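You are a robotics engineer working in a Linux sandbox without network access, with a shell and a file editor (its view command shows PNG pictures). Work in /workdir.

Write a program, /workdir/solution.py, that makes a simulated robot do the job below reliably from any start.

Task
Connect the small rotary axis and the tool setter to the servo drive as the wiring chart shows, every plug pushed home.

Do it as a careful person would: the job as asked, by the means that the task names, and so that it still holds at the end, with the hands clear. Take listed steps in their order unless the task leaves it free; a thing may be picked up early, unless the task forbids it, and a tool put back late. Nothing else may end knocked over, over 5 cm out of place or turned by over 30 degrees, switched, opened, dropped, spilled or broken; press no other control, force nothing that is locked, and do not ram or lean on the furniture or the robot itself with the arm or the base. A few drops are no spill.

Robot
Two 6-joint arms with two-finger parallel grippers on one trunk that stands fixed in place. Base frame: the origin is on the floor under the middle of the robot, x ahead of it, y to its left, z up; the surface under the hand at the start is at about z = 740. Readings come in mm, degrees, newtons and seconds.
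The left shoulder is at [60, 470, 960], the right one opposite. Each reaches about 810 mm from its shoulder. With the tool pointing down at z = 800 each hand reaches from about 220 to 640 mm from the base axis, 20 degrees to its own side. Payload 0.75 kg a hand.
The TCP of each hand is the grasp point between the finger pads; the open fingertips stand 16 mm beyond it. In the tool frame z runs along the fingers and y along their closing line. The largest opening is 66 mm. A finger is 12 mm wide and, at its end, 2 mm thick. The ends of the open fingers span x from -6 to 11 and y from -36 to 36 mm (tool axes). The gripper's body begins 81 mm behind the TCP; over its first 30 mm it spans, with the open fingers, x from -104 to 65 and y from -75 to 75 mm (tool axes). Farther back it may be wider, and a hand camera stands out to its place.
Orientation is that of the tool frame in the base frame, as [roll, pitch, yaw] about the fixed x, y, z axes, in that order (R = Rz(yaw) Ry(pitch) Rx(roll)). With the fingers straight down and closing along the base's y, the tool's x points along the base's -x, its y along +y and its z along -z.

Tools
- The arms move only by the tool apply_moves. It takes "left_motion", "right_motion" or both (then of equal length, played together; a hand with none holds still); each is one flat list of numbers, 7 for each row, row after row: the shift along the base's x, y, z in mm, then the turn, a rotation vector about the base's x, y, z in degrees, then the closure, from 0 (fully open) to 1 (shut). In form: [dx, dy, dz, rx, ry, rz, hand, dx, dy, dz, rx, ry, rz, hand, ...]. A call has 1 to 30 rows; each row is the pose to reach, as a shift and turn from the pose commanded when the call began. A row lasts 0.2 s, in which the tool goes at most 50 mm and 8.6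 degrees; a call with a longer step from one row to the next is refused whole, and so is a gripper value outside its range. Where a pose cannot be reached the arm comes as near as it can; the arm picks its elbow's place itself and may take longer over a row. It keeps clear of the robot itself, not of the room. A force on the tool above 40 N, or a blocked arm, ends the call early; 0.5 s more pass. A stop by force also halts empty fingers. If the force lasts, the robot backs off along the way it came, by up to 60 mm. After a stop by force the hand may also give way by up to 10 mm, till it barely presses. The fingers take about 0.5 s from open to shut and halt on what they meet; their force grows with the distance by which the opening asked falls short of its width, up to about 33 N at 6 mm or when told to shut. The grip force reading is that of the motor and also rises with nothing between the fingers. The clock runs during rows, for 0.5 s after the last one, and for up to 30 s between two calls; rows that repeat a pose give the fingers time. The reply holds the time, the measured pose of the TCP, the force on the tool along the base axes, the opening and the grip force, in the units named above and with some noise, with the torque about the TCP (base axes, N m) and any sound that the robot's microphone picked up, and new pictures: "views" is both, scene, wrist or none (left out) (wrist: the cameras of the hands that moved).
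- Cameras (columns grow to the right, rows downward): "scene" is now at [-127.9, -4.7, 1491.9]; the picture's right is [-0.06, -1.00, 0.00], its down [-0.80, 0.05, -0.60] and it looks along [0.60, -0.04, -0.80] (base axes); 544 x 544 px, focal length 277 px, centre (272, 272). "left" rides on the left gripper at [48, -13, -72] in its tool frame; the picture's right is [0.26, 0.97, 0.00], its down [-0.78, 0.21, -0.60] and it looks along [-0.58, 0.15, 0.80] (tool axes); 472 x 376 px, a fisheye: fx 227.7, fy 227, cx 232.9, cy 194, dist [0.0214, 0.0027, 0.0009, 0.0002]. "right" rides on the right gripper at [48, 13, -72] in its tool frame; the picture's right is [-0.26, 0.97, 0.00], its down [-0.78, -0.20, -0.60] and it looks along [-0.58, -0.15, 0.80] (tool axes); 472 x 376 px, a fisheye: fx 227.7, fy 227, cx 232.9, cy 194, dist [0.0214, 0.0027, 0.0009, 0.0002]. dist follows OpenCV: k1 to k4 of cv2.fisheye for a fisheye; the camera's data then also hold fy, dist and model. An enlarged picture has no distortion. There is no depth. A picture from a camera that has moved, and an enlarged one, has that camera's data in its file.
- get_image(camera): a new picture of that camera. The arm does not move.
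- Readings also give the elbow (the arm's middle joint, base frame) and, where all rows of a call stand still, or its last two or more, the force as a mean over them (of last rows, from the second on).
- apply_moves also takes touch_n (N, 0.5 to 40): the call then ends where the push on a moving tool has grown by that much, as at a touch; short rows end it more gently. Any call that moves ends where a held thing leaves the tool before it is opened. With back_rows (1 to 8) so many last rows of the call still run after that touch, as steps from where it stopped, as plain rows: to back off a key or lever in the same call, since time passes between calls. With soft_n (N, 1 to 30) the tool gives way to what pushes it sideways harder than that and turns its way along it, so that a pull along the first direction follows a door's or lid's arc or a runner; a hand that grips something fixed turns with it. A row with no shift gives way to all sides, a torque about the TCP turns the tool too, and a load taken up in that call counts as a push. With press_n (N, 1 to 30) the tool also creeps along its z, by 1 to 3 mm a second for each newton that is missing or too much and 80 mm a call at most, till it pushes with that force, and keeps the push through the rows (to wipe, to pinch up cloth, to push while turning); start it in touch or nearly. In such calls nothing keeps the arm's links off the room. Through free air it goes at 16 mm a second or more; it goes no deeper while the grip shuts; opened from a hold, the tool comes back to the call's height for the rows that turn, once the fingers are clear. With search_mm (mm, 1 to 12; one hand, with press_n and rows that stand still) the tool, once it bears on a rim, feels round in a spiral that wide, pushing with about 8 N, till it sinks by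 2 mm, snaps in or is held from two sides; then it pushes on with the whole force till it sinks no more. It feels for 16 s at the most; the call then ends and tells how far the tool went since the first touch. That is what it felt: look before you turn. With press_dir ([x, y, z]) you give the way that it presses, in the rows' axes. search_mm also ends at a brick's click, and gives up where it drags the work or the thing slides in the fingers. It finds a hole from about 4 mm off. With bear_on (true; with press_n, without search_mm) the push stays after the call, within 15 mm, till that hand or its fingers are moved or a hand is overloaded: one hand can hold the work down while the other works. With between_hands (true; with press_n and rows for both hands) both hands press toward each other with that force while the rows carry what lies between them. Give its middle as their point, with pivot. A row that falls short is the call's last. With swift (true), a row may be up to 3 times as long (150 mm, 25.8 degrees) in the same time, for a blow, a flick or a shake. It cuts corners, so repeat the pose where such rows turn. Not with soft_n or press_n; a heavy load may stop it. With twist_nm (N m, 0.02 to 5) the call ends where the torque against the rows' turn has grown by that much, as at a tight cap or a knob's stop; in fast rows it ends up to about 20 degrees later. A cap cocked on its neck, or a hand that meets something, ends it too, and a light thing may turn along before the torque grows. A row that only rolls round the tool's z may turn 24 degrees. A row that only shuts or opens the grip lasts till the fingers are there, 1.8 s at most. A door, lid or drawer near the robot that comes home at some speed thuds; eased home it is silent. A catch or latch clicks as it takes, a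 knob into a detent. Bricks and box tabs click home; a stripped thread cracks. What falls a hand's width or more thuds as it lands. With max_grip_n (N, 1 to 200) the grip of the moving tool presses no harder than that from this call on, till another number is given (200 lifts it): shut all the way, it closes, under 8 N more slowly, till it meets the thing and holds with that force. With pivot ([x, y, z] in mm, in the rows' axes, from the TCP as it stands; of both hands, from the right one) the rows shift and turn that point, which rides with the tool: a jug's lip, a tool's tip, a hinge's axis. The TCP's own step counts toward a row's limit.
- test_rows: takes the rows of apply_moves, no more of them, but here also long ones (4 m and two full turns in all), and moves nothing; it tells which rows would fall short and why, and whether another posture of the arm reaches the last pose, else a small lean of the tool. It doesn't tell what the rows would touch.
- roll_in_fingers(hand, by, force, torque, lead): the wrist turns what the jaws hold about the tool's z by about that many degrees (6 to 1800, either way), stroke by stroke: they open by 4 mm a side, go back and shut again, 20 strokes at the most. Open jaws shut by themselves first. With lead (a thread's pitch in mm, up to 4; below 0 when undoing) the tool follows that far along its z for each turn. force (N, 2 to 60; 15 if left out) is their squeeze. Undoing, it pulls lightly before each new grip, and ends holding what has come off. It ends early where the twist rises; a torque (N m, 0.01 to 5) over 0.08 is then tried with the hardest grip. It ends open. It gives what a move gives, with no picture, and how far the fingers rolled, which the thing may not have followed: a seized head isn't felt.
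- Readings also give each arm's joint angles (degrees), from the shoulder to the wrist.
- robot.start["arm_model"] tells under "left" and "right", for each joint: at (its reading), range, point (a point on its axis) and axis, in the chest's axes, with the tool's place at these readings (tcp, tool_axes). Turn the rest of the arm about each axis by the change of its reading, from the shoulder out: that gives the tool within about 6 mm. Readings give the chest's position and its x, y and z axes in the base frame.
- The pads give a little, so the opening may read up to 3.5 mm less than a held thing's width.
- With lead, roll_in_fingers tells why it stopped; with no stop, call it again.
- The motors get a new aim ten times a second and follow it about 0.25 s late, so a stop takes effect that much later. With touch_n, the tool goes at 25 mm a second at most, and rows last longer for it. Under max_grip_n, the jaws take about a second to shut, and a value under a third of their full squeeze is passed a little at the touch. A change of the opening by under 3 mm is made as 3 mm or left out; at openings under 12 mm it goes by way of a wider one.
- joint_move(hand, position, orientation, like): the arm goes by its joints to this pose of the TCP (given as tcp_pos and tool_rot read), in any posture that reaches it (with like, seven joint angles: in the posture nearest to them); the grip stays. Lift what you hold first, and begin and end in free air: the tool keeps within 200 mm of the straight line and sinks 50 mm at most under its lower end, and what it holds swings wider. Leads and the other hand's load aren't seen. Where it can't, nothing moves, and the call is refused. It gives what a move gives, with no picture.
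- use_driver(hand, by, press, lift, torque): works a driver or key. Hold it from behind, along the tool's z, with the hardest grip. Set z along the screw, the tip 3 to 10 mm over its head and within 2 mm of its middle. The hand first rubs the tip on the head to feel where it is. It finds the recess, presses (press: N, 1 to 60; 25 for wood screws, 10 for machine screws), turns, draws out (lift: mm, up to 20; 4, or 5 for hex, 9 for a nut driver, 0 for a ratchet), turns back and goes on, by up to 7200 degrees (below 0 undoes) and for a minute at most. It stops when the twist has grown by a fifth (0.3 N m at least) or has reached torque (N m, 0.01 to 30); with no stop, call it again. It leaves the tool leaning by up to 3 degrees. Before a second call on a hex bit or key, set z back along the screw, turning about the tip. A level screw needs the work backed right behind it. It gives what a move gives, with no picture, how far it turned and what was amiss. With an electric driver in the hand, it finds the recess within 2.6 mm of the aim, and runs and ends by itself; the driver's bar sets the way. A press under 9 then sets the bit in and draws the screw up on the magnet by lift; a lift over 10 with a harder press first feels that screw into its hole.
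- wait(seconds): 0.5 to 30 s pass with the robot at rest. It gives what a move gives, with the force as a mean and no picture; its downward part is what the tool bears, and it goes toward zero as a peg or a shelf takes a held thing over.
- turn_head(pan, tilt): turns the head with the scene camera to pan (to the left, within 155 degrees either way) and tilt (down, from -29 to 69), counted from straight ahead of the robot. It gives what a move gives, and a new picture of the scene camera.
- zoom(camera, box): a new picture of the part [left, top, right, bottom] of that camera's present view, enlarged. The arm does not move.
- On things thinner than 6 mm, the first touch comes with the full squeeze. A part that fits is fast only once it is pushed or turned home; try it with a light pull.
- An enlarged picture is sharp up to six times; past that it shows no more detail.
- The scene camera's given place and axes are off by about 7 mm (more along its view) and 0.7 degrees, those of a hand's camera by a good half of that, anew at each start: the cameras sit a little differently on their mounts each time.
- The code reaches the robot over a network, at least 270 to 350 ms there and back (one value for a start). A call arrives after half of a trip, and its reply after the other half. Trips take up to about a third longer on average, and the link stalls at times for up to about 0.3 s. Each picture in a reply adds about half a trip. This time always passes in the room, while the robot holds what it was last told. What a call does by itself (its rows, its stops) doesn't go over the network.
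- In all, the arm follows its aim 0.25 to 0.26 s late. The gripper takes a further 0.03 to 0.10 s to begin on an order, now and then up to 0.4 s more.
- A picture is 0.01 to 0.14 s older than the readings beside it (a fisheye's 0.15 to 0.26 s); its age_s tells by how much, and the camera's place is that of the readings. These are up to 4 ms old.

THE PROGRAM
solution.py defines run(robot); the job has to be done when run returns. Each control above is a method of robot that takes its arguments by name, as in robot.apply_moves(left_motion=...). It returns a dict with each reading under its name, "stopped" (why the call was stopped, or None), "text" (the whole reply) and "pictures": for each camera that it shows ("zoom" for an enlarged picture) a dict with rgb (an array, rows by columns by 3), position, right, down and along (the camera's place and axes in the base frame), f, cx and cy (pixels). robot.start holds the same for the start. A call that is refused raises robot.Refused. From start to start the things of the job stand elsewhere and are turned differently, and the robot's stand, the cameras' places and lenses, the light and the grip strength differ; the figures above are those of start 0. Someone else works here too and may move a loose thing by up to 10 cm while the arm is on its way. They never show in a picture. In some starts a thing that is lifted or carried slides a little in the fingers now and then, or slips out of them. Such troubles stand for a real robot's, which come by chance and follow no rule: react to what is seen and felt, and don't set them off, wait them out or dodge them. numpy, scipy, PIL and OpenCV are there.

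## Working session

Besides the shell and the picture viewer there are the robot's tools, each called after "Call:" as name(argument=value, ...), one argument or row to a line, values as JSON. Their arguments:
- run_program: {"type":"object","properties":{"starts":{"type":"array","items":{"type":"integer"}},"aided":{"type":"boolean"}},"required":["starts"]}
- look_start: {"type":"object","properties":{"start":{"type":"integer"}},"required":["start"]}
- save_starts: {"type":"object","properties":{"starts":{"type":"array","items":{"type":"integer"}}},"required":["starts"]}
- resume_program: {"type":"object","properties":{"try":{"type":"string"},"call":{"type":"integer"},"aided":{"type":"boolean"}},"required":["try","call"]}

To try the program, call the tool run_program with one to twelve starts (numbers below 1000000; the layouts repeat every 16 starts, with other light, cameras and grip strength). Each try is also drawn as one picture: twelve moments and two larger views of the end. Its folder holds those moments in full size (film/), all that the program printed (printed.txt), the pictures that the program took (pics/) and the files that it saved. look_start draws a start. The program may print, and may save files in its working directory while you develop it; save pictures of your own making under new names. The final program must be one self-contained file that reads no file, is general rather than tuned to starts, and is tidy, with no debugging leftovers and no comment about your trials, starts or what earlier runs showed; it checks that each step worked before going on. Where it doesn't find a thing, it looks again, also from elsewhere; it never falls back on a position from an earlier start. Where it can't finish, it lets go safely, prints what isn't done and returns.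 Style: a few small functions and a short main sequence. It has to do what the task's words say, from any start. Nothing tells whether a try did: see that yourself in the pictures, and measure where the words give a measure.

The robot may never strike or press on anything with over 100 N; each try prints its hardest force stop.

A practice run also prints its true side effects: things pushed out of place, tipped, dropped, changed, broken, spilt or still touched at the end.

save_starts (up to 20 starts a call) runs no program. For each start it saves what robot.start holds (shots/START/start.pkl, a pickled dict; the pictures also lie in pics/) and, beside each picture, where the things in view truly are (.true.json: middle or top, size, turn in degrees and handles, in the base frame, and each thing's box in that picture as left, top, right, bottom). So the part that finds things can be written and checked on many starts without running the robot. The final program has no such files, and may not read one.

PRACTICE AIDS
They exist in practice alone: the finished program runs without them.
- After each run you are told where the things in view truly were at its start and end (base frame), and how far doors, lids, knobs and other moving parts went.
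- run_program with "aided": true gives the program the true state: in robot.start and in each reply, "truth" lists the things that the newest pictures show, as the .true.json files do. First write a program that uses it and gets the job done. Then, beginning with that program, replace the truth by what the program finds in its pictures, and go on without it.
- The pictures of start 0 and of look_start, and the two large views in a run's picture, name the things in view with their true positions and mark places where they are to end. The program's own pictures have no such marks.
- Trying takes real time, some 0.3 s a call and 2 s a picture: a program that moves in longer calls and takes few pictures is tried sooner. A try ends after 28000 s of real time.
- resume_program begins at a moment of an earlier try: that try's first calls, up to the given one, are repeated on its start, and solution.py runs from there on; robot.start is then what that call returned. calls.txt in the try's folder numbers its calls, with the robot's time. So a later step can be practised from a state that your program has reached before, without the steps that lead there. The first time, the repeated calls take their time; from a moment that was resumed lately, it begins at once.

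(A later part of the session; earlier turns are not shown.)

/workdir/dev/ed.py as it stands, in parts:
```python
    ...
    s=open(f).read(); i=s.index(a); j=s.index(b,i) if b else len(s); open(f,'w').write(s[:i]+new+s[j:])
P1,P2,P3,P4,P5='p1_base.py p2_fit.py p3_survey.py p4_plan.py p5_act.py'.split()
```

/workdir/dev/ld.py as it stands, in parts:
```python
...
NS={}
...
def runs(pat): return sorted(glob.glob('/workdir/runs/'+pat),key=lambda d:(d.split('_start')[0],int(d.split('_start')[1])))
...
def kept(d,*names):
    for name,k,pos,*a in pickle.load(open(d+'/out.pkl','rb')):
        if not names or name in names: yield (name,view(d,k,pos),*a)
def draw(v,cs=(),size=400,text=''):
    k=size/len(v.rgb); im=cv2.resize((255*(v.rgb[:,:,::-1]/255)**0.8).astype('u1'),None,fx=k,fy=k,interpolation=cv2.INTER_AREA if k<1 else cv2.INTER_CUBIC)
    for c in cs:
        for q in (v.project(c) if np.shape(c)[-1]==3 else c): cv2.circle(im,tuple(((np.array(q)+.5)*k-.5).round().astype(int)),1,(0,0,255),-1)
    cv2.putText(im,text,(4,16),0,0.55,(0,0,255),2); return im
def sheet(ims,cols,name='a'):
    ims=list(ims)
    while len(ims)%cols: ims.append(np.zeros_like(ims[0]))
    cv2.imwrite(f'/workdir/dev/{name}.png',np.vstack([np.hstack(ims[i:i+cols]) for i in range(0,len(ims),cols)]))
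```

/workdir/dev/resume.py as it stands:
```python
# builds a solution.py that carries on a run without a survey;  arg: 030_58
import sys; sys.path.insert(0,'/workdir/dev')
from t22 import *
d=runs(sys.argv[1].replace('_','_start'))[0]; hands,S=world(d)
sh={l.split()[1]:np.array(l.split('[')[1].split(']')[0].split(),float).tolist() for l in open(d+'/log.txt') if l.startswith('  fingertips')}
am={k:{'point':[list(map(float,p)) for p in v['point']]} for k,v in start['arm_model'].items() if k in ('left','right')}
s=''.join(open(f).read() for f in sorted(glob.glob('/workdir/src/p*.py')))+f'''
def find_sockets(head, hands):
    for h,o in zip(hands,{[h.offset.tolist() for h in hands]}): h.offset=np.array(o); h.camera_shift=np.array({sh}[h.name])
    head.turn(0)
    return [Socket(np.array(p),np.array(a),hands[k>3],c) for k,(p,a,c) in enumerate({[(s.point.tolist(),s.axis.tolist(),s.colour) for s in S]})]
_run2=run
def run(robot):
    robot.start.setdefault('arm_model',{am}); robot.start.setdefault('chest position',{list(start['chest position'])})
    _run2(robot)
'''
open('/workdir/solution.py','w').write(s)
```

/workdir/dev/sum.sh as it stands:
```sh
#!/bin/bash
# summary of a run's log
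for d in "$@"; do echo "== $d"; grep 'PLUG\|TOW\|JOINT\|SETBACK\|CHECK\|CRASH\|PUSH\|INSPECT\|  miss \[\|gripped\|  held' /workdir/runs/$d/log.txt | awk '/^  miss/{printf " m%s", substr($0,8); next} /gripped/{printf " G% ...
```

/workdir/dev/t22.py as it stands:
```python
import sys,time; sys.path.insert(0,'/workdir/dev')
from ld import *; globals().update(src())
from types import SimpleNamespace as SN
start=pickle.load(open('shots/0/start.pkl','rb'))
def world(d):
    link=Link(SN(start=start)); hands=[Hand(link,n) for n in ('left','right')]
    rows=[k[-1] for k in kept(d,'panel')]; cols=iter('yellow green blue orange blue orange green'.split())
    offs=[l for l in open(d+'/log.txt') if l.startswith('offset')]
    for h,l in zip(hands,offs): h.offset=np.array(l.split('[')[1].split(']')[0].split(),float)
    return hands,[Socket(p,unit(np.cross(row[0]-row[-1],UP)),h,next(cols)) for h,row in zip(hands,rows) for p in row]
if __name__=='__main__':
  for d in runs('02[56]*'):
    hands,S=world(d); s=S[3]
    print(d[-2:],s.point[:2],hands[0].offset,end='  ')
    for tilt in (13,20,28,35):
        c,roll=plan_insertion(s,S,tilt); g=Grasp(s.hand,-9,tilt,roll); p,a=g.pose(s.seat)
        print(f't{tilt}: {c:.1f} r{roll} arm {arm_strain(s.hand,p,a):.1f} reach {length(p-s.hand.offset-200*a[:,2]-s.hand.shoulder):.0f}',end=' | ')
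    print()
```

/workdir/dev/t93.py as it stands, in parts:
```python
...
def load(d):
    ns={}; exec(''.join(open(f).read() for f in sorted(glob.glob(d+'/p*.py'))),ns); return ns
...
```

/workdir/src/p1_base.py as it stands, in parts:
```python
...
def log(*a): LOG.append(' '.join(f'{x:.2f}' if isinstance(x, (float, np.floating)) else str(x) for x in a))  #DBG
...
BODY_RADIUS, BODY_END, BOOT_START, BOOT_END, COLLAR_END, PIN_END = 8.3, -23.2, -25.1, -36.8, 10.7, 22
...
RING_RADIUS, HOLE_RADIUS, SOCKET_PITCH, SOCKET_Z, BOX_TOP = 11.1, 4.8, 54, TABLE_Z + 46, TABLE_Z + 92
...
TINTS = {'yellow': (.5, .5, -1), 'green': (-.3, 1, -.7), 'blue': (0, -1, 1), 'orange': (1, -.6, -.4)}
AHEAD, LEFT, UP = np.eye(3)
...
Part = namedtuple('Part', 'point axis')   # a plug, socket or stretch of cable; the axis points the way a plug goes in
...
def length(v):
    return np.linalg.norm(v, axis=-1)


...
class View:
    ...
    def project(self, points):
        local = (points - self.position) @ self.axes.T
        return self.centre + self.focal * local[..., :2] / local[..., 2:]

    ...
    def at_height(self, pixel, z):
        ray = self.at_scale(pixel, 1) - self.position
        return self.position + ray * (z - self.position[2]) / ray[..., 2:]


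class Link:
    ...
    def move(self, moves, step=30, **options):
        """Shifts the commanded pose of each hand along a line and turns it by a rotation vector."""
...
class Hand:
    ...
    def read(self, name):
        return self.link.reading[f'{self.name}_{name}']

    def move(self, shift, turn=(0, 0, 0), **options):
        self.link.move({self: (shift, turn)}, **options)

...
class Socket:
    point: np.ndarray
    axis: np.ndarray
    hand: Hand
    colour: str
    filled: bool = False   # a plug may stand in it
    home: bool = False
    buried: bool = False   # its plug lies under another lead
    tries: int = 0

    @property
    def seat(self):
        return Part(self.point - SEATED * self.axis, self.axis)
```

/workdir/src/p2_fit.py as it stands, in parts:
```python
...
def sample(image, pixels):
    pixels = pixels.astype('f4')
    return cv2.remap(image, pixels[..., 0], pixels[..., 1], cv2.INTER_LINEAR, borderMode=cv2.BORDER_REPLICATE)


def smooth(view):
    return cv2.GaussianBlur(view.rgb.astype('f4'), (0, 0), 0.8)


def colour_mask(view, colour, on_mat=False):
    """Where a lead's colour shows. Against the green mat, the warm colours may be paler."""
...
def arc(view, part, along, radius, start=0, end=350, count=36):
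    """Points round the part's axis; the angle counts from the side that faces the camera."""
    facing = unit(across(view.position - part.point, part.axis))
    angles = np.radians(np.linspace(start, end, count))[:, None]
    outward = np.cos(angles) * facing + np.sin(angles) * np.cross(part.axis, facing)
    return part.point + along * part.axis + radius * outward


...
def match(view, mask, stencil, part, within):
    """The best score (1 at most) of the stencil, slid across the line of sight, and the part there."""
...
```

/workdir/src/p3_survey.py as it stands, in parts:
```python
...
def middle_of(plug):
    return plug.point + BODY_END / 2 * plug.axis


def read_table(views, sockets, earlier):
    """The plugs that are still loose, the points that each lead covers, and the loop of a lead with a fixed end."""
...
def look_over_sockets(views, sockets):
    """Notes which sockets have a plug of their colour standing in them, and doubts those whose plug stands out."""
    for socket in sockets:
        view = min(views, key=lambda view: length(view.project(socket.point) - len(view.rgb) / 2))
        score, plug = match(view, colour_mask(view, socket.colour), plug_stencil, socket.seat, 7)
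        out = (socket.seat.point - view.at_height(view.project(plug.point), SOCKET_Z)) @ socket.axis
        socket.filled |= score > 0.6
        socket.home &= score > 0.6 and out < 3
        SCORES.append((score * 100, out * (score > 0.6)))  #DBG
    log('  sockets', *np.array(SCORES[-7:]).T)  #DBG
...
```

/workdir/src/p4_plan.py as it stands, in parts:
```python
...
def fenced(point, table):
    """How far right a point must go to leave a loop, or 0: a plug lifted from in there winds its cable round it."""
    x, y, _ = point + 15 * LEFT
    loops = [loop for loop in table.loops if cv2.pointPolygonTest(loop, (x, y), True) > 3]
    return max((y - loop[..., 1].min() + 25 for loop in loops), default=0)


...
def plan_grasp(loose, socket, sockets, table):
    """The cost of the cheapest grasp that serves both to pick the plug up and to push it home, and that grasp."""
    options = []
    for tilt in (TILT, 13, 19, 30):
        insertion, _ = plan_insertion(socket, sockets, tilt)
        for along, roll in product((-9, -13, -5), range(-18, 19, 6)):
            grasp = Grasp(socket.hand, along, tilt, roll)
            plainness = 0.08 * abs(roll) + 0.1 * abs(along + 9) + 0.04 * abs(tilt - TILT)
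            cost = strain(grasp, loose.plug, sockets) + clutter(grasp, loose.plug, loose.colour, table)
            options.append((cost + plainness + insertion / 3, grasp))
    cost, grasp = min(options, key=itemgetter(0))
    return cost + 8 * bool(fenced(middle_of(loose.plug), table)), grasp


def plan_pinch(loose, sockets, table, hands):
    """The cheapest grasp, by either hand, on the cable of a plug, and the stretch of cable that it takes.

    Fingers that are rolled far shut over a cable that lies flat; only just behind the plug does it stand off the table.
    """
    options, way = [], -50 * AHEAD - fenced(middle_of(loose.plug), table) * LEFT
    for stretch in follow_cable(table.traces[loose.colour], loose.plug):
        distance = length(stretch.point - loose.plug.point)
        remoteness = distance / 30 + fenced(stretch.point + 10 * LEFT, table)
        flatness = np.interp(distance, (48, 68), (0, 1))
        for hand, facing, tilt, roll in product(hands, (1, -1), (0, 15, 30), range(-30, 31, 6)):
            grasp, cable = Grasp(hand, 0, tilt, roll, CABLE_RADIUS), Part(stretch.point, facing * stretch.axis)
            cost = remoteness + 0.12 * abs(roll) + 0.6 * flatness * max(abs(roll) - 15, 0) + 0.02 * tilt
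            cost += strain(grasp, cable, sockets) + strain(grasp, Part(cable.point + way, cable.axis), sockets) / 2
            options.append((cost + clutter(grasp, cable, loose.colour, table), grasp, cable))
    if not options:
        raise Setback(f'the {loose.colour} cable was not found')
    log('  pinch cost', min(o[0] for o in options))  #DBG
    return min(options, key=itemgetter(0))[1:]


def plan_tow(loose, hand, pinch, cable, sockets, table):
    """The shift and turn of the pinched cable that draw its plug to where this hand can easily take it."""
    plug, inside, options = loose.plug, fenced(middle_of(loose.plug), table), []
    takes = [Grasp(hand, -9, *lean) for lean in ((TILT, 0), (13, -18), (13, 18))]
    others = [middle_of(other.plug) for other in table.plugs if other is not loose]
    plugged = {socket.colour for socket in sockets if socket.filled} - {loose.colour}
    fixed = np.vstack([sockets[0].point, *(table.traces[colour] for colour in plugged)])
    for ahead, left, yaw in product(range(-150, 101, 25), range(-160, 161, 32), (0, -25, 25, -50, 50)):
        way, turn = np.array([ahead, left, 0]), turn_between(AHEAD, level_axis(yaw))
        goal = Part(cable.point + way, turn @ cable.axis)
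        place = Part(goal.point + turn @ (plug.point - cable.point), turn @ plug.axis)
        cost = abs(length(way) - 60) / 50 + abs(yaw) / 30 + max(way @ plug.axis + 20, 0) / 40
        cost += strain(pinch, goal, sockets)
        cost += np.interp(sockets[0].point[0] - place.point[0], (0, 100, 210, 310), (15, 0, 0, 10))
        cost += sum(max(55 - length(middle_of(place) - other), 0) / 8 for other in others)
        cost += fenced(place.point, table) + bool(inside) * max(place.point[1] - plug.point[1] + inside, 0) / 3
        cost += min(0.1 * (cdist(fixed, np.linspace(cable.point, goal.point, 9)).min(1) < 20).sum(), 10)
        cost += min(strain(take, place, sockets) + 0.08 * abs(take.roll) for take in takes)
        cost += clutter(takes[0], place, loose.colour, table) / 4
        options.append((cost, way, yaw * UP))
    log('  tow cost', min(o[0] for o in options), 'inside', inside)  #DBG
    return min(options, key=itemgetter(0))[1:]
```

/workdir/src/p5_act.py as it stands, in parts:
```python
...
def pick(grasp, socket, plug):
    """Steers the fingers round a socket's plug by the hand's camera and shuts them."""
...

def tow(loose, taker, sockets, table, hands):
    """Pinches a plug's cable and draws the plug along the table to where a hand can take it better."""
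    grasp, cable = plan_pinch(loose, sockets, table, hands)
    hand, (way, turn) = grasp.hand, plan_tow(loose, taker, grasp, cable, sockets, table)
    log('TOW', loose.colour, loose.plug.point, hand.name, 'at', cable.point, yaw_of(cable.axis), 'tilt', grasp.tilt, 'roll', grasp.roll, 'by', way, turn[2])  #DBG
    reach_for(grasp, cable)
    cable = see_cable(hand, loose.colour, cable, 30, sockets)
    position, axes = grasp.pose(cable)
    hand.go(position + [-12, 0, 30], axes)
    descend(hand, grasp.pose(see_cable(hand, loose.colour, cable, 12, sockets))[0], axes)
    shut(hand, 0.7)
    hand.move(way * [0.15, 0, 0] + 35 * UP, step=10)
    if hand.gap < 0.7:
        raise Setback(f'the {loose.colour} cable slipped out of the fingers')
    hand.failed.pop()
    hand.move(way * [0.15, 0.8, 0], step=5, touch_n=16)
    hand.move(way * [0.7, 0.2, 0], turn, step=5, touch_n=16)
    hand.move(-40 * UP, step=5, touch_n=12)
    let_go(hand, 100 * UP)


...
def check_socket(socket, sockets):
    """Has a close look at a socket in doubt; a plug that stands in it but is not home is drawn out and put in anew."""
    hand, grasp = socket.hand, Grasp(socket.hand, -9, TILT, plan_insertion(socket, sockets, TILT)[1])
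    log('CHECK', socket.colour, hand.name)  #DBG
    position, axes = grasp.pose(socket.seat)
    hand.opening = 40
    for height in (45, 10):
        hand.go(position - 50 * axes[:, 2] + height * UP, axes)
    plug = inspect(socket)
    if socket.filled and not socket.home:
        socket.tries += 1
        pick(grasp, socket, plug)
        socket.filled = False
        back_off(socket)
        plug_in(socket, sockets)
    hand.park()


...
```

```bash
cd /workdir; grep -n 'TOW' runs/040_start159/log.txt; grep -n -A20 'TOW green' runs/040_start159/log.txt | cut -c1-170 | head -50; python3 - <<'E'
import sys; sys.path.insert(0,'/workdir/dev')
from t22 import *
d=runs('043_start185')[0]; hands,S=world(d)
ims=[]
for name,v,*a in kept(d,'cable'):
    if v.number in (60,61):
        c=Part(*a[0]); ims.append(draw(v,[np.linspace(c.point-10*c.axis,c.point+10*c.axis,10)],600,str(v.number)))
for name,v,*a in kept(d,'table'):
    if v.number in (58,59,57) and abs(v.project(np.array([422,178,742.]))-len(v.rgb)/2).max()<len(v.rgb)*0.35:
        ims.append(draw(v,[np.array([[422.5,177.8,742]])],600,str(v.number)))
sheet(ims[:3],3)
E
```

```text
35:TOW yellow [545.8  71.9 748.3] left at [551.7 115.6 742. ] -83.00 tilt 15 roll 30 by [-100   32    0] 0.00
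155:TOW green [516.9 -60.6 748.3] left at [509.   10.2 742. ] -66.24 tilt 30 roll 12 by [-75   0   0] 0.00
184:TOW green [469.5 -50.3 748.3] left at [436.7  27.3 742. ] -78.43 tilt 30 roll 0 by [-75 -32   0] 0.00
362:TOW green [481.  301.1 748.3] left at [510.4 191.7 742. ] -64.86 tilt 15 roll 12 by [-50 -96   0] 0.00
155:TOW green [516.9 -60.6 748.3] left at [509.   10.2 742. ] -66.24 tilt 30 roll 12 by [-75   0   0] 0.00
156-    l t: 164.5 by [ 181.2 -454.1 -205.6] [ -5.7 -33.6 -67.4] p [458.4  20.8 867.4] F [-2.4  2.3  1.7] gap 20.20 0.00
157-    l t: 165.9 by [ 23.2  -6.9 -59.5] [ 0.1 -0.7 -0.4] p [479.4  12.9 807.3] F [-2.1  2.7  1.4] gap 20.20 0.10
158-  cable #44 [520.   13.1 742. ] -75.36
159-    l t: 167.6 by [ 23.9   4.7 -19.4] [-0.1  0.1 -8.5] p [504.5  15.8 787.8] F [-3.4  3.9  1.2] gap 20.20 0.00
160-  cable #45 [520.4  13.2 742. ] -74.86
161-    l t: 169.1 by [  7.1   0.8 -10.3] [0.9 0.4 0. ] p [511.5  16.9 777.4] F [-3.4  3.4  1. ] gap 20.20 0.10
162-    l t: 170.1 by [ 1.7  0.1 -7.7] [ 0.2 -0.4  0.1] p [512.5  18.1 769.8] F [-3.4  3.4  1.6] gap 20.20 0.10
163-    l t: 172.1 by [  5.6   0.2 -23.6] [-0.4 -0.6 -0.2] p [516.6  15.7 763.6] F [ 0.2 -0.8  5.6] gap 20.20 0.10 stopped in row 6 (left hand): the force on the tool cha
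164-    l t: 173.6 by [-0.  -0.  -2.5] [0. 0. 0.] p [515.1  15.9 762.8] F [ 3.6 -4.2  3.3] gap 11.10 0.10
165-    l t: 175.2 by [-0.  -0.  -2.5] [0. 0. 0.] p [515.   16.2 762.6] F [ 0.5 -0.5  1.8] gap 3.00 33.70
166-    l t: 176.8 by [-11.2   0.   35. ] [0. 0. 0.] p [503.8  19.1 777.6] F [ 2.7 -2.9 -2.3] gap 3.00 33.20
167-    l t: 178.2 by [-11.2   0.    0. ] [0. 0. 0.] p [490.8  20.1 777.4] F [ 3.3 -4.9 -1. ] gap 3.00 32.80
168-    l t: 181.2 by [-52.5   0.    0. ] [0. 0. 0.] p [438.7  20.2 781. ] F [ 3.3 -3.4 -2.3] gap 3.00 32.80
169-    l t: 183.8 by [ -0.  -0. -40.] [0. 0. 0.] p [440.9  16.6 763.7] F [-1.   1.2  0.4] gap 3.00 32.80
170-    l t: 185.0 by [0. 0. 0.] [0. 0. 0.] p [441.9  15.5 764.6] F [ 0.9 -0.4  1.1] gap 28.90 0.10
171-    l t: 186.7 by [  0.   0. 100.] [0. 0. 0.] p [437.9  19.4 838.2] F [-0.5  1.  -2.2] gap 28.90 0.10
172-    l t: 190.2 by [-157.9  450.7  221.9] [ 8.7 31.5 76.5] p [ 286.6  463.5 1082.2] F [-0.2  0.  -1.7] gap 28.90 0.20
173-  sockets [ 84.5 -18.1 -15.9 -16.1 -16.6 -17.6 -17.9] [-0.9 -0.  -0.  -0.  -0.  -0.  -0. ]
174-  loose orange [ 333.4 -179.3  748.3] -90 1.03
175-  loose orange [347.2 321.3 748.3] 90 1.03
--
184:TOW green [469.5 -50.3 748.3] left at [436.7  27.3 742. ] -78.43 tilt 30 roll 0 by [-75 -32   0] 0.00
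185-    l t: 203.2 by [ 109.2 -432.  -216.1] [-20.9 -23.  -76.7] p [392.2  38.4 869.5] F [-2.5  2.5  0. ] gap 19.90 0.00
186-    l t: 204.6 by [ 21.6  -6.9 -63.4] [ 0.5 -0.8 -0.4] p [409.1  28.7 805.7] F [-2.5  2.8  0.7] gap 19.90 0.10
187-  cable #49 [450.4  29.2 742. ] -81.83
188-    l t: 206.2 by [ 28.6   4.8 -19.6] [-0.1 -0.2 -2.8] p [439.8  33.2 786.9] F [-3.2  2.8  1.6] gap 19.90 0.20
189-  cable #50 [447.4  28.8 742. ] -81.87
190-    l t: 207.8 by [  6.9  -0.2 -10.8] [ 0.4  0.3 -0.5] p [446.   32.8 775.3] F [-3.9  1.9  0.9] gap 19.90 0.10
191-    l t: 208.8 by [ 0.7  0.2 -7.2] [0.1 0.2 0.1] p [447.9  32.7 768.4] F [-1.8  1.1  0.5] gap 19.90 0.00
192-    l t: 211.1 by [ -1.2   0.3 -24.3] [-0.1 -0.4  0.4] p [449.8  31.9 760.6] F [-1.8  1.1  3.9] gap 19.60 0.00 stopped in row 7 (left hand): the force on the tool cha
193-    l t: 212.3 by [-0. -0. -0.] [0. 0. 0.] p [449.5  32.7 760.6] F [ 2.2 -2.7  3.4] gap 10.90 1.30
194-    l t: 213.6 by [-0. -0. -0.] [0. 0. 0.] p [449.2  33.2 760.4] F [ 3.1 -2.2  1.8] gap 2.70 33.10
195-    l t: 215.2 by [-11.2   0.   35. ] [0. 0. 0.] p [437.8  34.9 782.1] F [ 3.4 -2.5 -3.2] gap 2.50 32.70
196-    l t: 217.2 by [-11.2 -25.6   0. ] [0. 0. 0.] p [426.7  10.1 794.8] F [-2.3  2.7  0.1] gap 2.50 32.40
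197-    l t: 220.2 by [-52.5  -6.4   0. ] [0. 0. 0.] p [373.6   4.5 781.4] F [ 3.5 -3.8 -2.6] gap 2.50 33.20
198-    l t: 222.8 by [ -0.  -0. -40.] [0. 0. 0.] p [375.5  -0.  765.5] F [-0.2  0.2  1.3] gap 2.50 33.50
199-    l t: 224.0 by [0. 0. 0.] [0. 0. 0.] p [375.4   0.2 764.5] F [-0.6  1.8  0.8] gap 28.60 0.00
200-    l t: 225.6 by [  0.   0. 100.] [0. 0. 0.] p [371.3   5.2 839.4] F [-0.7 -0.4 -1.9] gap 28.60 0.10
201-    l t: 229.2 by [-91.3 464.9 220.7] [20.6 22.3 79.8] p [ 285.4  460.  1081.4] F [ 0.5  0.2 -1.6] gap 28.60 0.10
202-  sockets [ 84.5 -18.1 -15.9 -16.1 -16.6 -17.6 -17.9] [-0.9 -0.  -0.  -0.  -0.  -0.  -0. ]
203-  loose orange [ 333.4 -179.3  748.3] -90 1.03
204-  loose orange [347.2 321.3 748.3] 90 1.03
--
362:TOW green [481.  301.1 748.3] left at [510.4 191.7 742. ] -64.86 tilt 15 roll 12 by [-50 -96   0] 0.00
363-    l t: 388.7 by [ 182.1 -276.3 -210.1] [  3.5 -20.5 -65.9] p [458.2 196.5 871.1] F [-1.8  2.6  0.4] gap 20.60 0.00
364-    l t: 390.1 by [ 26.4  -5.3 -62.3] [ 0.6 -0.9  0. ] p [483.5 187.9 808.7] F [-1.7  2.1  0.3] gap 20.60 0.00
365-  cable #94 [517.6 194.7 742. ] -67.18
366-    l t: 391.6 by [ 18.3   6.5 -19.9] [ 0.1  0.1 -1.8] p [500.5 194.  788.7] F [-2.1  1.3  0.2] gap 20.60 0.00
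367-  cable #95 [518.  194.9 742. ] -66.77
```

View /workdir/dev/a.png

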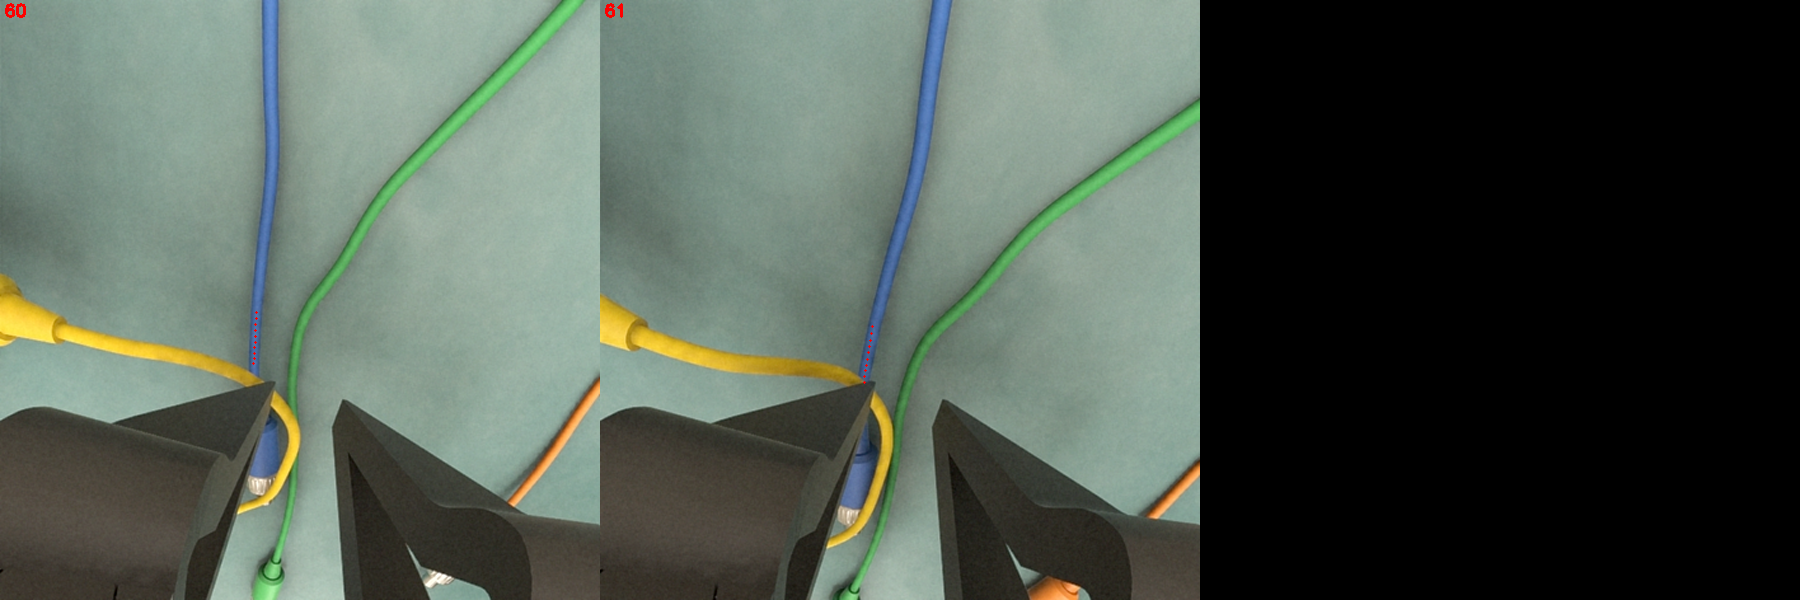

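```bash
cd /workdir; for f in $(grep -l '^CHECK' runs/0[34]*_start*/log.txt); do d=$(basename $(dirname $f)); echo "$d: $(dev/sum.sh $d | grep -A2 '^CHECK' | tr '\n' '|' | cut -c1-300)"; done | tail -30; sed -n 368,382p runs/040_start159/log.txt | cut -c1-200
```

```text
030_start52: CHECK orange right home=False None|CHECK green right home=False None|PLUG orange [ 391.4 -198.8 748.3] right along -9 tilt 13 roll -18 m[-3.5 -0.2 -5.6] G[ 3.4 -1.2 8.9] h(-12,12,8 r0) h(-11,13,10 r0)| PUSH orange right True st0 home=True 10.75|--|CHECK orange left home=False 14.75 m[4. 3.6 4.9] m[3
030_start53: CHECK yellow left home=True 11.25|TOW blue [ 467.8 -363.4 748.3] right at [ 472.5 -319.6 742. ] 90.72 tilt 0 roll -24 by [-75 32 0] 0.00|PLUG orange [ 287. -189.2 748.3] right along -9 tilt 25 roll 0 m[ 0.1 -1.5 1.6] G[ 3.8 -3. 9.7]|--|CHECK green left home=False None|PLUG green [409.8 79.4 748.3] l
030_start63: CHECK green right home=False None|TOW green [499.2 -92.7 748.3] right at [557. -90.8 742. ] 4.80 tilt 30 roll 12 by [-75 -96 0] -50.00|SETBACK the green cable is not where it was|
031_start54: CHECK green right home=False None|PLUG green [ 471.5 -213.5 748.3] right along -9 tilt 25 roll 0 m[-0. 0. -2.3] G[ 2.3 -0.9 6.4] h(-8,25,7 r0) h(-9,25,7 r0)| PUSH green right True st0 home=True 11.50|
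034_start58: CHECK yellow left home=True 12.00|CHECK blue left home=True 11.75|CHECK orange left home=True 10.50|CHECK blue right home=True 11.00|CHECK orange right home=True 11.50|TOW green [174.2 2.7 742. ] right at [279.8 -25.8 742. ] -100.35 tilt 0 roll -12 by [100 -96 0] -25.00|SETBACK the right hand did no
035_start58: CHECK yellow left home=True 12.00|CHECK blue left home=True 11.50|CHECK orange left home=True 11.00|CHECK blue right home=True 11.25|CHECK orange right home=True 10.75|PLUG green [279. -24.8 748.3] right along -9 tilt 19 roll 0 m[-0.2 -2.1 -1.6] G[ 2.8 -1.1 7.1] h(-8,19,7 r0) h(-8,19,8 r0)| PUSH gre
040_start159: CHECK blue left home=False 14.75 m[ 0.4 1.3 -0.6] G[3.3 0.2 8.4] [- h(-8,21,8 r0)| PUSH blue left True st0 home=True 11.75|PLUG green [425. -16.5 748.3] right along -9 tilt 25 roll 0 m[ 0.2 -1.3 0.8] G[ 3.6 -1.5 9.1]|
    l t: 393.1 by [  9.9  -1.1 -10.4] [-0.2  0.1 -0.1] p [510.9 193.6 778.2] F [-3.2  1.5  0.8] gap 20.60 0.00
    l t: 394.1 by [ 1.  -0.  -7.7] [0.1 0.1 0. ] p [512.7 193.7 769.9] F [-2.6  1.2  1.6] gap 20.60 0.00
    l t: 396.1 by [  3.8   1.8 -22.9] [0.1 0.1 0. ] p [515.1 193.6 762.1] F [-4.   2.8  9.1] gap 20.80 1.00 stopped in row 6 (left hand): the force on the tool changed by as much as was asked; the c
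    l t: 397.6 by [-0.  -0.  -2.4] [0. 0. 0.] p [515.1 194.3 762.1] F [-2.9  1.7  0.3] gap 10.70 0.10
    l t: 399.2 by [-0.  -0.  -2.4] [0. 0. 0.] p [515.1 193.5 762. ] F [-1.8  0.5  0.7] gap 2.70 32.80
    l t: 400.8 by [-7.5  0.  35. ] [0. 0. 0.] p [508.7 195.7 781.7] F [ 4.4 -1.9 -2.1] gap 2.70 32.90
    l t: 404.8 by [ -7.5 -76.8   0. ] [0. 0. 0.] p [507.2 132.6 794. ] F [-6.5 12.8  2.8] gap 2.50 33.10
    l t: 407.2 by [-35.  -19.2   0. ] [0. 0. 0.] p [469.  102.7 784.1] F [ 3.4 -2.1 -0.6] gap 2.50 33.40
    l t: 409.9 by [ -0.  -0. -40.] [0. 0. 0.] p [470.5  99.3 761.5] F [0.9 0.8 2.9] gap 2.50 33.00
    l t: 411.1 by [0. 0. 0.] [0. 0. 0.] p [474.1 101.2 762.5] F [2.6 2.5 5.9] gap 27.60 0.00
    l t: 412.7 by [  0.   0. 100.] [0. 0. 0.] p [464.9 101.6 832.9] F [-0.3  0.1 -2. ] gap 28.50 0.20
    l t: 415.9 by [-184.9  368.5  227.2] [-2.3 18.1 67.9] p [ 286.4  461.8 1083.4] F [-0.1 -0.4 -2.1] gap 28.50 0.00
  sockets [ 84.7 -18.1  86.3 -16.1  87.5 -17.6 -17.9] [ 0.  -0.   3.6 -0.   0.  -0.  -0. ]
CHECK blue left
    l t: 421.1 by [ 230.4 -322.4 -198. ] [ -1.6 -23.4  -0.7] p [511.7 145.4 886.3] F [-3.1  3.4 -0.1] gap 40.50 0.00
```

```bash
cd /workdir; cat dev/t9[0-6].py | grep -n 'plan_pinch' | head; grep -l 'plan_pinch' dev/t*.py dev/x*.py; cat dev/ends.py | head -40
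```

```text
dev/t28.py
import sys; sys.path.insert(0,'/workdir/dev')
from ld import *; globals().update(src())
# top-down mosaics of the table from the three scene views; args: size, run:round ...
def mosaic(V,S0,w):
    xs=np.linspace(S0[0]+40,S0[0]-290,int(w*330/800)); ys=np.linspace(S0[1]+260,S0[1]-540,w)
    G=np.stack([*np.meshgrid(xs,ys,indexing='ij'),np.full((len(xs),w),748.)],-1)
    ims=[sample(v.rgb,v.project(G)) for v in V]; d=[abs(v.project(G)[...,0]-len(v.rgb)/2) for v in V]
    return np.ascontiguousarray(np.take_along_axis(np.array(ims),np.argmin(d,0)[None,...,None],0)[0][...,::-1])
w=int(sys.argv[1]); out=[]
for spec in sys.argv[2:]:
    r,ns=spec.split(':'); d=runs(r.replace('_','_start'))[0]
    V=[k[1] for k in kept(d,'table') if k[1].position[2]>1300]; S0=[k[-1] for k in kept(d,'panel')][0][0]
    R=[V[i:i+3] for i in range(0,len(V),3)]
    for n in (range(len(R)) if ns=='all' else map(int,ns.split(','))):
        im=mosaic(R[n],S0,w); cv2.putText(im,f'{r} {n}',(4,im.shape[0]-6),0,0.6,(0,0,255),2); out.append(im)
sheet(out,min(len(out),1900//w))
```

```bash
cd /workdir; cat > dev/t99.py <<'E'
import sys; sys.path.insert(0,'/workdir/dev')
from t22 import *
from multiprocessing import Pool
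def stand_out(view, socket, half=1.5, span=50):
    tint = smooth(view) @ np.array(TINTS[socket.colour], 'f4')
    def contrast(out):
        behind, ahead = (view.project(arc(view, socket.seat, k - out, BODY_RADIUS, -span, span))[None] for k in (-half, half))
        return (sample(tint, behind) - sample(tint, ahead)).sum()
    return max(np.arange(-3, 8, 0.2), key=contrast)
def one(d):
    try: hands,S=world(d)
    except Exception as e: return []
    V=[k[1] for k in kept(d,'table') if k[1].position[2]>1300]; R=[V[i:i+3] for i in range(0,len(V),3)]
    out=[]
    for k,s in enumerate(S):
        seq=[]
        for n,views in enumerate(R):
            view = min(views, key=lambda view: length(view.project(s.point) - len(view.rgb) / 2))
            score, plug = match(view, colour_mask(view, s.colour), plug_stencil, s.seat, 7)
            old = (s.seat.point - view.at_height(view.project(plug.point), SOCKET_Z)) @ s.axis
            if score>0.6: seq.append((n,view.number,score,old,stand_out(view,s),stand_out(view,s,1.0,35)))
        out.append((d.split('/')[-1],k,seq))
    return out
if __name__=='__main__':
    D=sum((runs(p+'_start*') for p in sys.argv[1:]),[])
    with Pool(os.cpu_count()) as p: res=sum(p.map(one,D),[])
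    pickle.dump(res,open('dev/t99.pkl','wb'))
E
nproc; time python3 dev/t99.py 036 037 038 039 040 043; python3 - <<'E'
import pickle,numpy as np
R=pickle.load(open('/workdir/dev/t99.pkl','rb'))
for j,name in ((3,'old'),(4,'new'),(5,'new2')):
    a=np.array([x[j] for _,_,s in R for x in s]); c=np.array([max(x[j] for x in s)-s[0][j] for _,_,s in R if s])
    print(name,len(a),np.percentile(a,[0,1,5,50,95,99,99.5,100]).round(1),'change',np.percentile(c,[50,90,95,99,99.5,100]).round(1))
for d,k,s in sorted((r for r in R if r[2]),key=lambda r:-max(x[4] for x in r[2]))[:14]:
    print(d,k,' '.join(f'{x[3]:.1f}/{x[4]:.1f}' for x in s))
print()
for d,k,s in sorted((r for r in R if r[2]),key=lambda r:-max(x[4] for x in r[2])+r[2][0][4])[:14]:
    print(d,k,' '.join(f'{x[3]:.1f}/{x[4]:.1f}' for x in s))
E
```

```text
2
old 1545 [-3.6 -2.7 -1.8 -0.9  0.9  1.8  1.9  3.6] change [0.  0.9 0.9 2.6 2.7 3.6]
new 1545 [-2.4 -1.8 -1.6 -0.8  0.6  1.1  1.8  3. ] change [0.  0.4 0.6 2.  2.6 3.8]
new2 1545 [-2.2 -1.8 -1.6 -0.8  0.8  1.2  1.8  3. ] change [0.  0.4 0.6 2.  2.4 3.6]
040_start159 2 0.0/-0.2 3.6/3.0 -0.0/-0.6 -0.0/-0.6
043_start185 0 -0.9/-1.2 -0.9/-1.2 2.7/2.6 2.7/2.6 2.7/2.6 2.7/2.6
040_start150 5 2.7/1.8
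043_start153 0 -0.9/-1.2 -1.8/-1.2 -0.9/-1.2 1.8/1.8 1.8/1.8 1.8/1.8
043_start176 4 1.8/1.6 1.8/1.6
043_start185 5 1.8/1.6
038_start110 1 1.8/1.2
038_start114 6 1.7/1.2
039_start101 4 1.8/1.0 1.8/1.2
040_start151 4 1.8/1.2 1.8/1.0
036_start91 5 1.8/1.0
036_start92 1 1.8/1.0 1.8/1.0 1.8/1.0
037_start86 2 0.9/1.0 0.9/1.0
039_start143 4 1.9/1.0 1.9/1.0

043_start185 0 -0.9/-1.2 -0.9/-1.2 2.7/2.6 2.7/2.6 2.7/2.6 2.7/2.6
040_start159 2 0.0/-0.2 3.6/3.0 -0.0/-0.6 -0.0/-0.6
043_start153 0 -0.9/-1.2 -1.8/-1.2 -0.9/-1.2 1.8/1.8 1.8/1.8 1.8/1.8
037_start107 5 -0.9/-1.4 0.9/0.0 1.8/0.8 1.8/0.8
040_start121 0 -1.8/-1.6 -1.8/-1.6 0.9/0.6 0.9/0.6 0.9/0.6 0.9/0.6 0.9/0.6
038_start112 4 -0.9/-1.2 1.8/0.6 1.8/0.8
039_start131 0 -1.8/-1.6 -0.0/0.0 -0.0/0.4 -0.0/0.4 -0.0/0.4
038_start121 0 -1.8/-1.2 -1.8/-1.2 -1.8/-1.0 0.9/0.6 0.9/0.6 0.9/0.6 0.9/0.6 0.9/0.6
037_start89 1 0.0/-1.0 0.9/0.6
039_start69 0 -2.6/-1.6 -2.6/-1.6 -1.8/-1.4 -0.0/0.0 -0.0/0.0 -0.0/0.0
043_start187 4 0.0/-0.6 1.8/1.0 1.8/0.8
036_start85 1 -0.9/-0.6 0.9/0.4 1.8/0.8 1.8/0.8 1.8/0.8 0.9/0.8 1.8/0.8 0.9/0.8 1.8/0.8 0.9/0.8 0.9/0.8 0.9/0.8 1.8/0.8
038_start114 0 -0.9/-1.2 -0.9/-1.2 -0.9/-1.2 -0.9/-1.2 -0.0/-0.2 0.0/-0.2 -0.0/0.0
039_start85 0 -2.7/-1.6 -1.8/-1.6 -0.9/-0.4 -0.9/-0.4 -0.9/-0.4 -0.9/-0.4
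real	1m4.614s
user	1m14.421s
sys	0m17.458s
```

```bash
cd /workdir; ls runs/043_start153 | head -20; cat runs/043_start153/printed.txt | tail; ls runs/043_start153/pics | tail -5; python3 - <<'E'
import sys; sys.path.insert(0,'/workdir/dev')
from t22 import *
R=pickle.load(open('/workdir/dev/t99.pkl','rb'))
ims=[]
for name,k in (('043_start185',0),('040_start159',2),('043_start153',0),('037_start107',5),('040_start121',0),('038_start112',4),('039_start131',0),('040_start150',5)):
    seq=[s for d,kk,s in R if d==name and kk==k][0]; d=runs(name)[0]; hands,S=world(d); s=S[k]
    for x in (seq[0],max(seq,key=lambda x:x[4])):
        v=view(d,x[1]); c=v.project(s.seat.point-12*s.axis).astype(int); h=45
        im=cv2.resize(cv2.copyMakeBorder(v.rgb[:,:,::-1],h,h,h,h,0)[c[1]:c[1]+2*h,c[0]:c[0]+2*h],(236,236),interpolation=cv2.INTER_CUBIC)
        im=(255*(im/255)**0.7).astype('u1')
        cv2.putText(im,f'{name[:3]}_{name[9:]} {x[4]:.1f}',(4,16),0,0.55,(0,0,255),2); ims.append(im)
sheet(ims,8)
E
```

```text
calls.txt
film
film.png
log.txt
out.pkl
pics
printed.txt
solution.py
the left hand did not get a grip
the left hand did not get a grip
another lead lies over the blue plug
All seven plugs are home.
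455_zoom.png
456_zoom.json
456_zoom.png
457_zoom.json
457_zoom.png
```

View /workdir/dev/a.png

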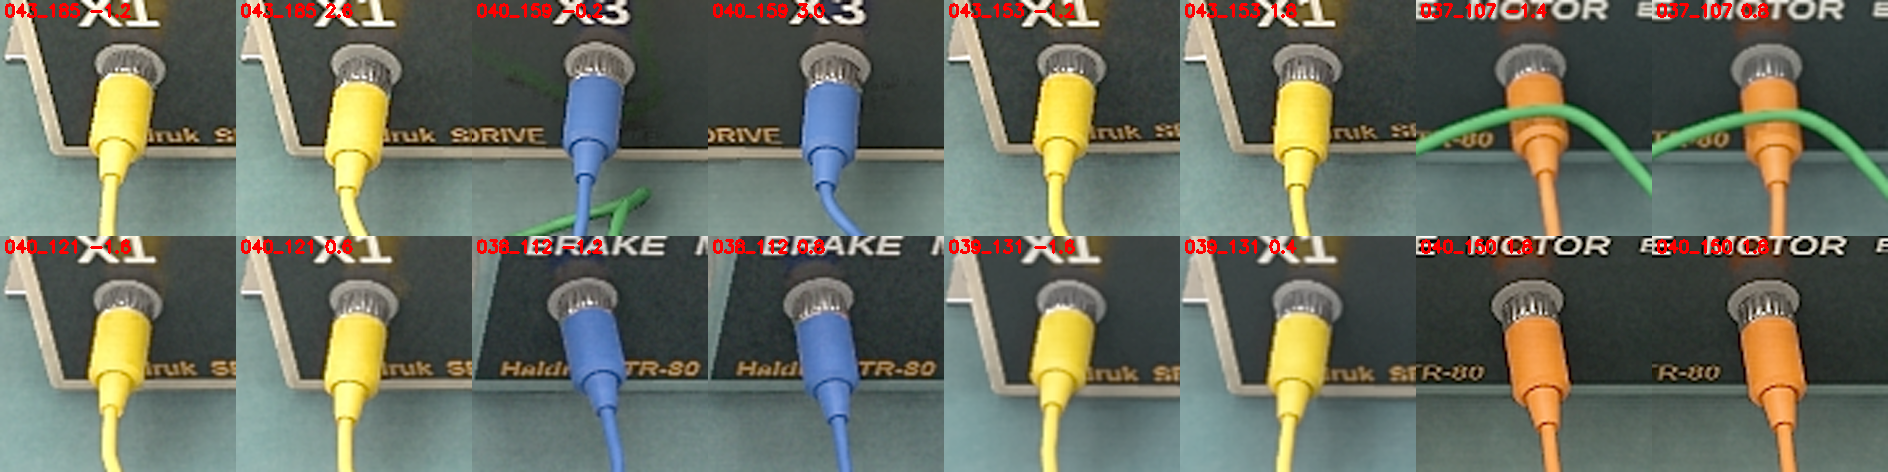

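```bash
cd /workdir; python3 - <<'E'
import glob,re,numpy as np
rows=[]
for f in sorted(sum((glob.glob(f'runs/{p}_start*/log.txt') for p in ('036','037','038','039','040','043')),[])):
    D={'l':[],'r':[]}
    for m in open(f):
        if m.startswith('    '):
            F=np.array(re.search(r' F \[(.*?)\]',m).group(1).split(),float); p=np.array(re.search(r' p \[(.*?)\]',m).group(1).split(),float)
            gap=float(re.search(r'gap (\S+)',m).group(1))
            if gap>19 and 775<p[2]<880 and 'stopped' not in m: D[m.split()[0]].append((np.linalg.norm(F[:2]),*p))
    for k,v in D.items():
        v=np.array(v); rows.append((np.percentile(v[:,0],90),np.median(v[:,0]),v[:,0].max(),v[v[:,0].argmax(),1:].round(),f[5:-8],k))
rows.sort(key=lambda r:-r[0])
for r in rows[:12]+rows[-3:]: print(*[round(x,1) if isinstance(x,float) else x for x in r])
E
```

```text
6.7 5.2 6.9 [447. -67. 785.] 043_start187 r
6.4 4.4 7.1 [445. -10. 811.] 043_start176 l
6.3 5.0 7.3 [536. -70. 846.] 037_start107 r
5.9 4.6 6.4 [539. -50. 844.] 036_start91 r
5.8 3.1 6.4 [540.  62. 841.] 037_start99 l
5.8 3.8 7.1 [391. -15. 778.] 036_start85 l
5.7 4.5 7.3 [513. -58. 852.] 039_start139 r
5.7 4.0 6.9 [480.  44. 844.] 043_start192 l
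5.7 5.0 6.9 [524. -59. 849.] 040_start155 r
5.7 4.2 7.2 [473.  11. 839.] 036_start80 l
5.7 3.4 7.0 [489.   3. 852.] 040_start85 l
5.6 3.6 6.3 [465.  -9. 843.] 039_start69 l
3.3 2.1 4.8 [ 466. -321.  850.] 043_start190 r
3.2 2.4 4.9 [431.  77. 842.] 036_start81 l
3.1 2.5 4.5 [ 463. -214.  846.] 043_start151 r
```

```bash
cd /workdir; cp -r src dev/src_043; python3 - <<'E'
import sys; sys.path.insert(0,'dev'); from ed import *
P1,P3,P4,P5=[f'/workdir/src/{n}.py' for n in ('p1_base','p3_survey','p4_plan','p5_act')]
sub(P1,"""    home: bool = False
""","""    home: bool = False
    proud: bool = False   # the scene camera shows its plug standing out
    redone: bool = False   # its plug has been drawn out and put in anew
""")
sub(P3,"""        socket.home &= score > 0.6 and out < 3
""","""        socket.proud = score > 0.6 and out > 2.2 + socket.redone
        socket.home &= score > 0.6 and not socket.proud
""")
sub(P5,"""    if socket.filled and not socket.home:
        socket.tries += 1
        pick(grasp, socket, plug)
        socket.filled = False
""","""    socket.home &= not socket.proud
    if socket.filled and not socket.home:
        socket.tries += 1
        pick(grasp, socket, plug)
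        socket.filled, socket.redone = False, True
""")
sub(P5,'''def tow(loose, taker''','''def draw(hand, way, turn):
    """Draws a pinched cable in short moves and yields once it pulls: it may be caught on a plug that is in."""
    count = int(length(way) / 7) + 1
    for _ in range(count):
        hand.move(way / count, turn / count, step=7)
        if length(hand.force[:2]) > 9:
            log('PULLS')  #DBG
            hand.move(-2 * way / count)
            return False
    return True


def tow(loose, taker''')
sub(P5,"""    hand.move(way * [0.15, 0.8, 0], step=5, touch_n=16)
    hand.move(way * [0.7, 0.2, 0], turn, step=5, touch_n=16)
""","""    if draw(hand, way * [0.15, 0.8, 0], np.zeros(3)):
        draw(hand, way * [0.7, 0.2, 0], turn)
""")
sub(P4,"""    return cost + 8 * bool(fenced(middle_of(loose.plug), table)), grasp
""","""    failures = sum(length(there - loose.plug.point) < 35 for there, _ in socket.hand.failed)
    return cost + 2 * failures + 8 * bool(fenced(middle_of(loose.plug), table)), grasp


def plugged_leads(loose, sockets, table):
    \"\"\"Points of the other leads that are in already: a tug on one of them would draw its plug out.\"\"\"
    colours = {socket.colour for socket in sockets if socket.filled} - {loose.colour}
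    return np.vstack([sockets[0].point, *(table.traces[colour] for colour in colours)])
""")
sub(P4,"""    plugged = {socket.colour for socket in sockets if socket.filled} - {loose.colour}
    fixed = np.vstack([sockets[0].point, *(table.traces[colour] for colour in plugged)])
""","""    fixed = plugged_leads(loose, sockets, table)
""")
sub(P4,"""    options, way = [], -50 * AHEAD - fenced(middle_of(loose.plug), table) * LEFT
""","""    options, way = [], -50 * AHEAD - fenced(middle_of(loose.plug), table) * LEFT
    hanging = plugged_leads(loose, sockets, table) - 10 * AHEAD   # what is off the table shows too far ahead
""")
sub(P4,"""        remoteness = distance / 30 + fenced(stretch.point + 10 * LEFT, table)
""","""        remoteness = distance / 30 + fenced(stretch.point + 10 * LEFT, table)
        remoteness += min(0.1 * (length(hanging - stretch.point) < 25).sum(), 8)
""")
E
cat > dev/t100.py <<'E'
import sys,re; sys.path.insert(0,'/workdir/dev')
from t22 import *
from multiprocessing import Pool
def one(d):
    L=open(d+'/log.txt').read().split('\n'); res=[]
    if not any(l.startswith('TOW') for l in L): return []
    hands,S=world(d)
    V=[k[1] for k in kept(d,'table') if k[1].position[2]>1300]; R=[V[i:i+3] for i in range(0,len(V),3)]
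    n=-1
    for l in L:
        if l.startswith('  sockets'): n+=1; sc=np.array(re.findall(r'\[(.*?)\]',l)[0].split(),float)
        if l.startswith('TOW') and (sc>60).any():
            for s,x in zip(S,sc): s.filled=x>60
            t=read_table(R[n],S,[]); p,at=[np.array(x.split(),float) for x in re.findall(r'\[(.*?)\]',l)[:2]]
            c=[x for x in t.plugs if x.colour==l.split()[1] and length(x.plug.point-p)<10]
            if not c: continue
            hang=plugged_leads(c[0],S,t)-10*AHEAD
            if (length(hang-at)<25).sum()==0: res.append((d[-12:],0)); continue
            g,cab=plan_pinch(c[0],S,t,hands); cost=NS['LOG'][-1]
            res.append((d[-12:],l.split()[1],'near',(length(hang-at)<25).sum(),'old',at[:2],round(length(at-p)),'new',cab.point[:2],round(length(cab.point-p)),(length(hang-cab.point)<25).sum(),g.hand.name,g.tilt,g.roll,cost))
    return res
if __name__=='__main__':
    D=sum((runs(p+'_start*') for p in sys.argv[1:]),[])
    with Pool(2) as p: res=sum(p.map(one,D),[])
    print(len(res))
    for r in res:
        if len(r)>2: print(*r)
E
time python3 dev/t100.py 036 037 038 039 040 043
```

```text
123
/036_start91 orange near 8 old [413.7  45.7] 99 new [405.7  56.7] 112 0 left 15 0   pinch cost 4.02
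/036_start91 orange near 44 old [412.8 -33.5] 44 new [404.2 -22.6] 58 0 left 30 0   pinch cost 2.54
/037_start89 blue near 23 old [414.9 206.9] 58 new [414.9 192.9] 71 0 left 0 0   pinch cost 2.38
/037_start93 blue near 13 old [378.  184.4] 72 new [376.5 170.9] 86 0 left 0 0   pinch cost 2.87
/037_start96 blue near 23 old [459.7 -97.9] 86 new [ 457.7 -111.6] 100 0 right 0 -18   pinch cost 7.30
/037_start96 blue near 54 old [ 439.  -100.4] 86 new [ 435.  -115.1] 101 0 right 0 -12   pinch cost 4.78
/037_start96 blue near 42 old [ 332.3 -125. ] 98 new [ 331.3 -137.5] 107 0 right 0 0   pinch cost 3.53
037_start103 green near 75 old [ 322.4 -102.9] 6 new [ 271.7 -126.5] 55 0 right 0 6   pinch cost 2.76
037_start103 green near 59 old [306.  -89.3] 28 new [291.8 -79.9] 44 3 right 0 0   pinch cost 1.77
037_start107 orange near 79 old [428.6  26.8] 98 new [413.5  50.4] 125 0 left 15 0   pinch cost 4.47
037_start107 blue near 64 old [ 467.  -107.2] 58 new [466.1 -92.8] 73 0 right 0 0   pinch cost 3.16
038_start121 blue near 40 old [418.5 136.5] 100 new [435.7  70. ] 168 0 left 0 -12   pinch cost 7.11
038_start121 blue near 2 old [380.7 144.6] 58 new [380.7 144.6] 58 2 left 0 0   pinch cost 2.14
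/039_start85 blue near 1 old [464.7 131.7] 44 new [464.7 131.7] 44 1 left 15 -18   pinch cost 4.14
040_start157 blue near 32 old [366.1 173.8] 72 new [362.4 160.4] 85 0 left 0 0   pinch cost 2.85
043_start176 blue near 40 old [463.6  87.8] 72 new [460.7  60.1] 100 0 left 15 18   pinch cost 7.99
043_start185 blue near 17 old [422.5 177.8] 71 new [423.7 163.9] 84 0 left 0 0   pinch cost 2.81
real	3m11.873s
user	5m21.596s
sys	0m28.233s
```

```bash
cd /workdir; python3 dev/resume.py 043_185
```

```text
(no output)
```

Call:
resume_program(
  try="043_start185",
  call=176,
  aided=true,
)

```text
start 185: the program ran to its end; ended at 862 s after 353 calls; force stops 0; side effects: none; picture: runs/046_start185/film.png
truly, at the start (base frame, mm): orange lead middle [261.0, 28.0, 743.0]; orange plug middle [272.0, 270.0, 748.0], turned -3.0 degrees; orange plug middle [250.0, -214.0, 748.0], turned -3.0 degrees; green lead middle [404.0, 100.0, 744.0]; green plug middle [359.0, 333.0, 748.0], turned 18.0 degrees; green plug middle [456.0, -130.0, 748.0], turned 12.0 degrees; blue lead middle [414.0, -4.0, 743.0]; blue plug middle [407.0, 232.0, 748.0], turned 8.0 degrees; blue plug middle [399.0, -242.0, 748.0], turned 0.0 degrees; yellow lead middle [467.0, 194.0, 744.0]; yellow plug middle [448.0, 23.0, 748.0], turned -6.0 degrees; wiring chart middle [730.0, 70.0, 873.0], turned -92.0 degrees
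truly, at the end (base frame, mm): orange lead middle [366.0, -72.0, 760.0]; orange plug middle [487.0, 29.0, 788.0], turned -91.0 degrees; orange plug middle [486.0, -160.0, 788.0], turned -86.0 degrees; green lead middle [406.0, -40.0, 758.0]; green plug middle [487.0, 138.0, 788.0], turned -95.0 degrees; green plug middle [487.0, -214.0, 788.0], turned 93.0 degrees; blue lead middle [368.0, -33.0, 759.0]; blue plug middle [487.0, 82.0, 788.0], turned -88.0 degrees; blue plug middle [487.0, -107.0, 788.0], turned 88.0 degrees; yellow lead middle [440.0, 241.0, 753.0]; yellow plug middle [487.0, 191.0, 787.0], turned 93.0 degrees; stepped top jaw middle [343.0, 545.0, 760.0], turned 3.0 degrees; master jaw middle [335.0, 630.0, 759.0], turned -6.0 degrees; stepped top jaw middle [428.0, 545.0, 760.0], turned -4.0 degrees; rest pad middle [377.0, -627.0, 761.0], turned -90.0 degrees; master jaw middle [420.0, 630.0, 759.0], turned 7.0 degrees
All seven plugs are home.
```

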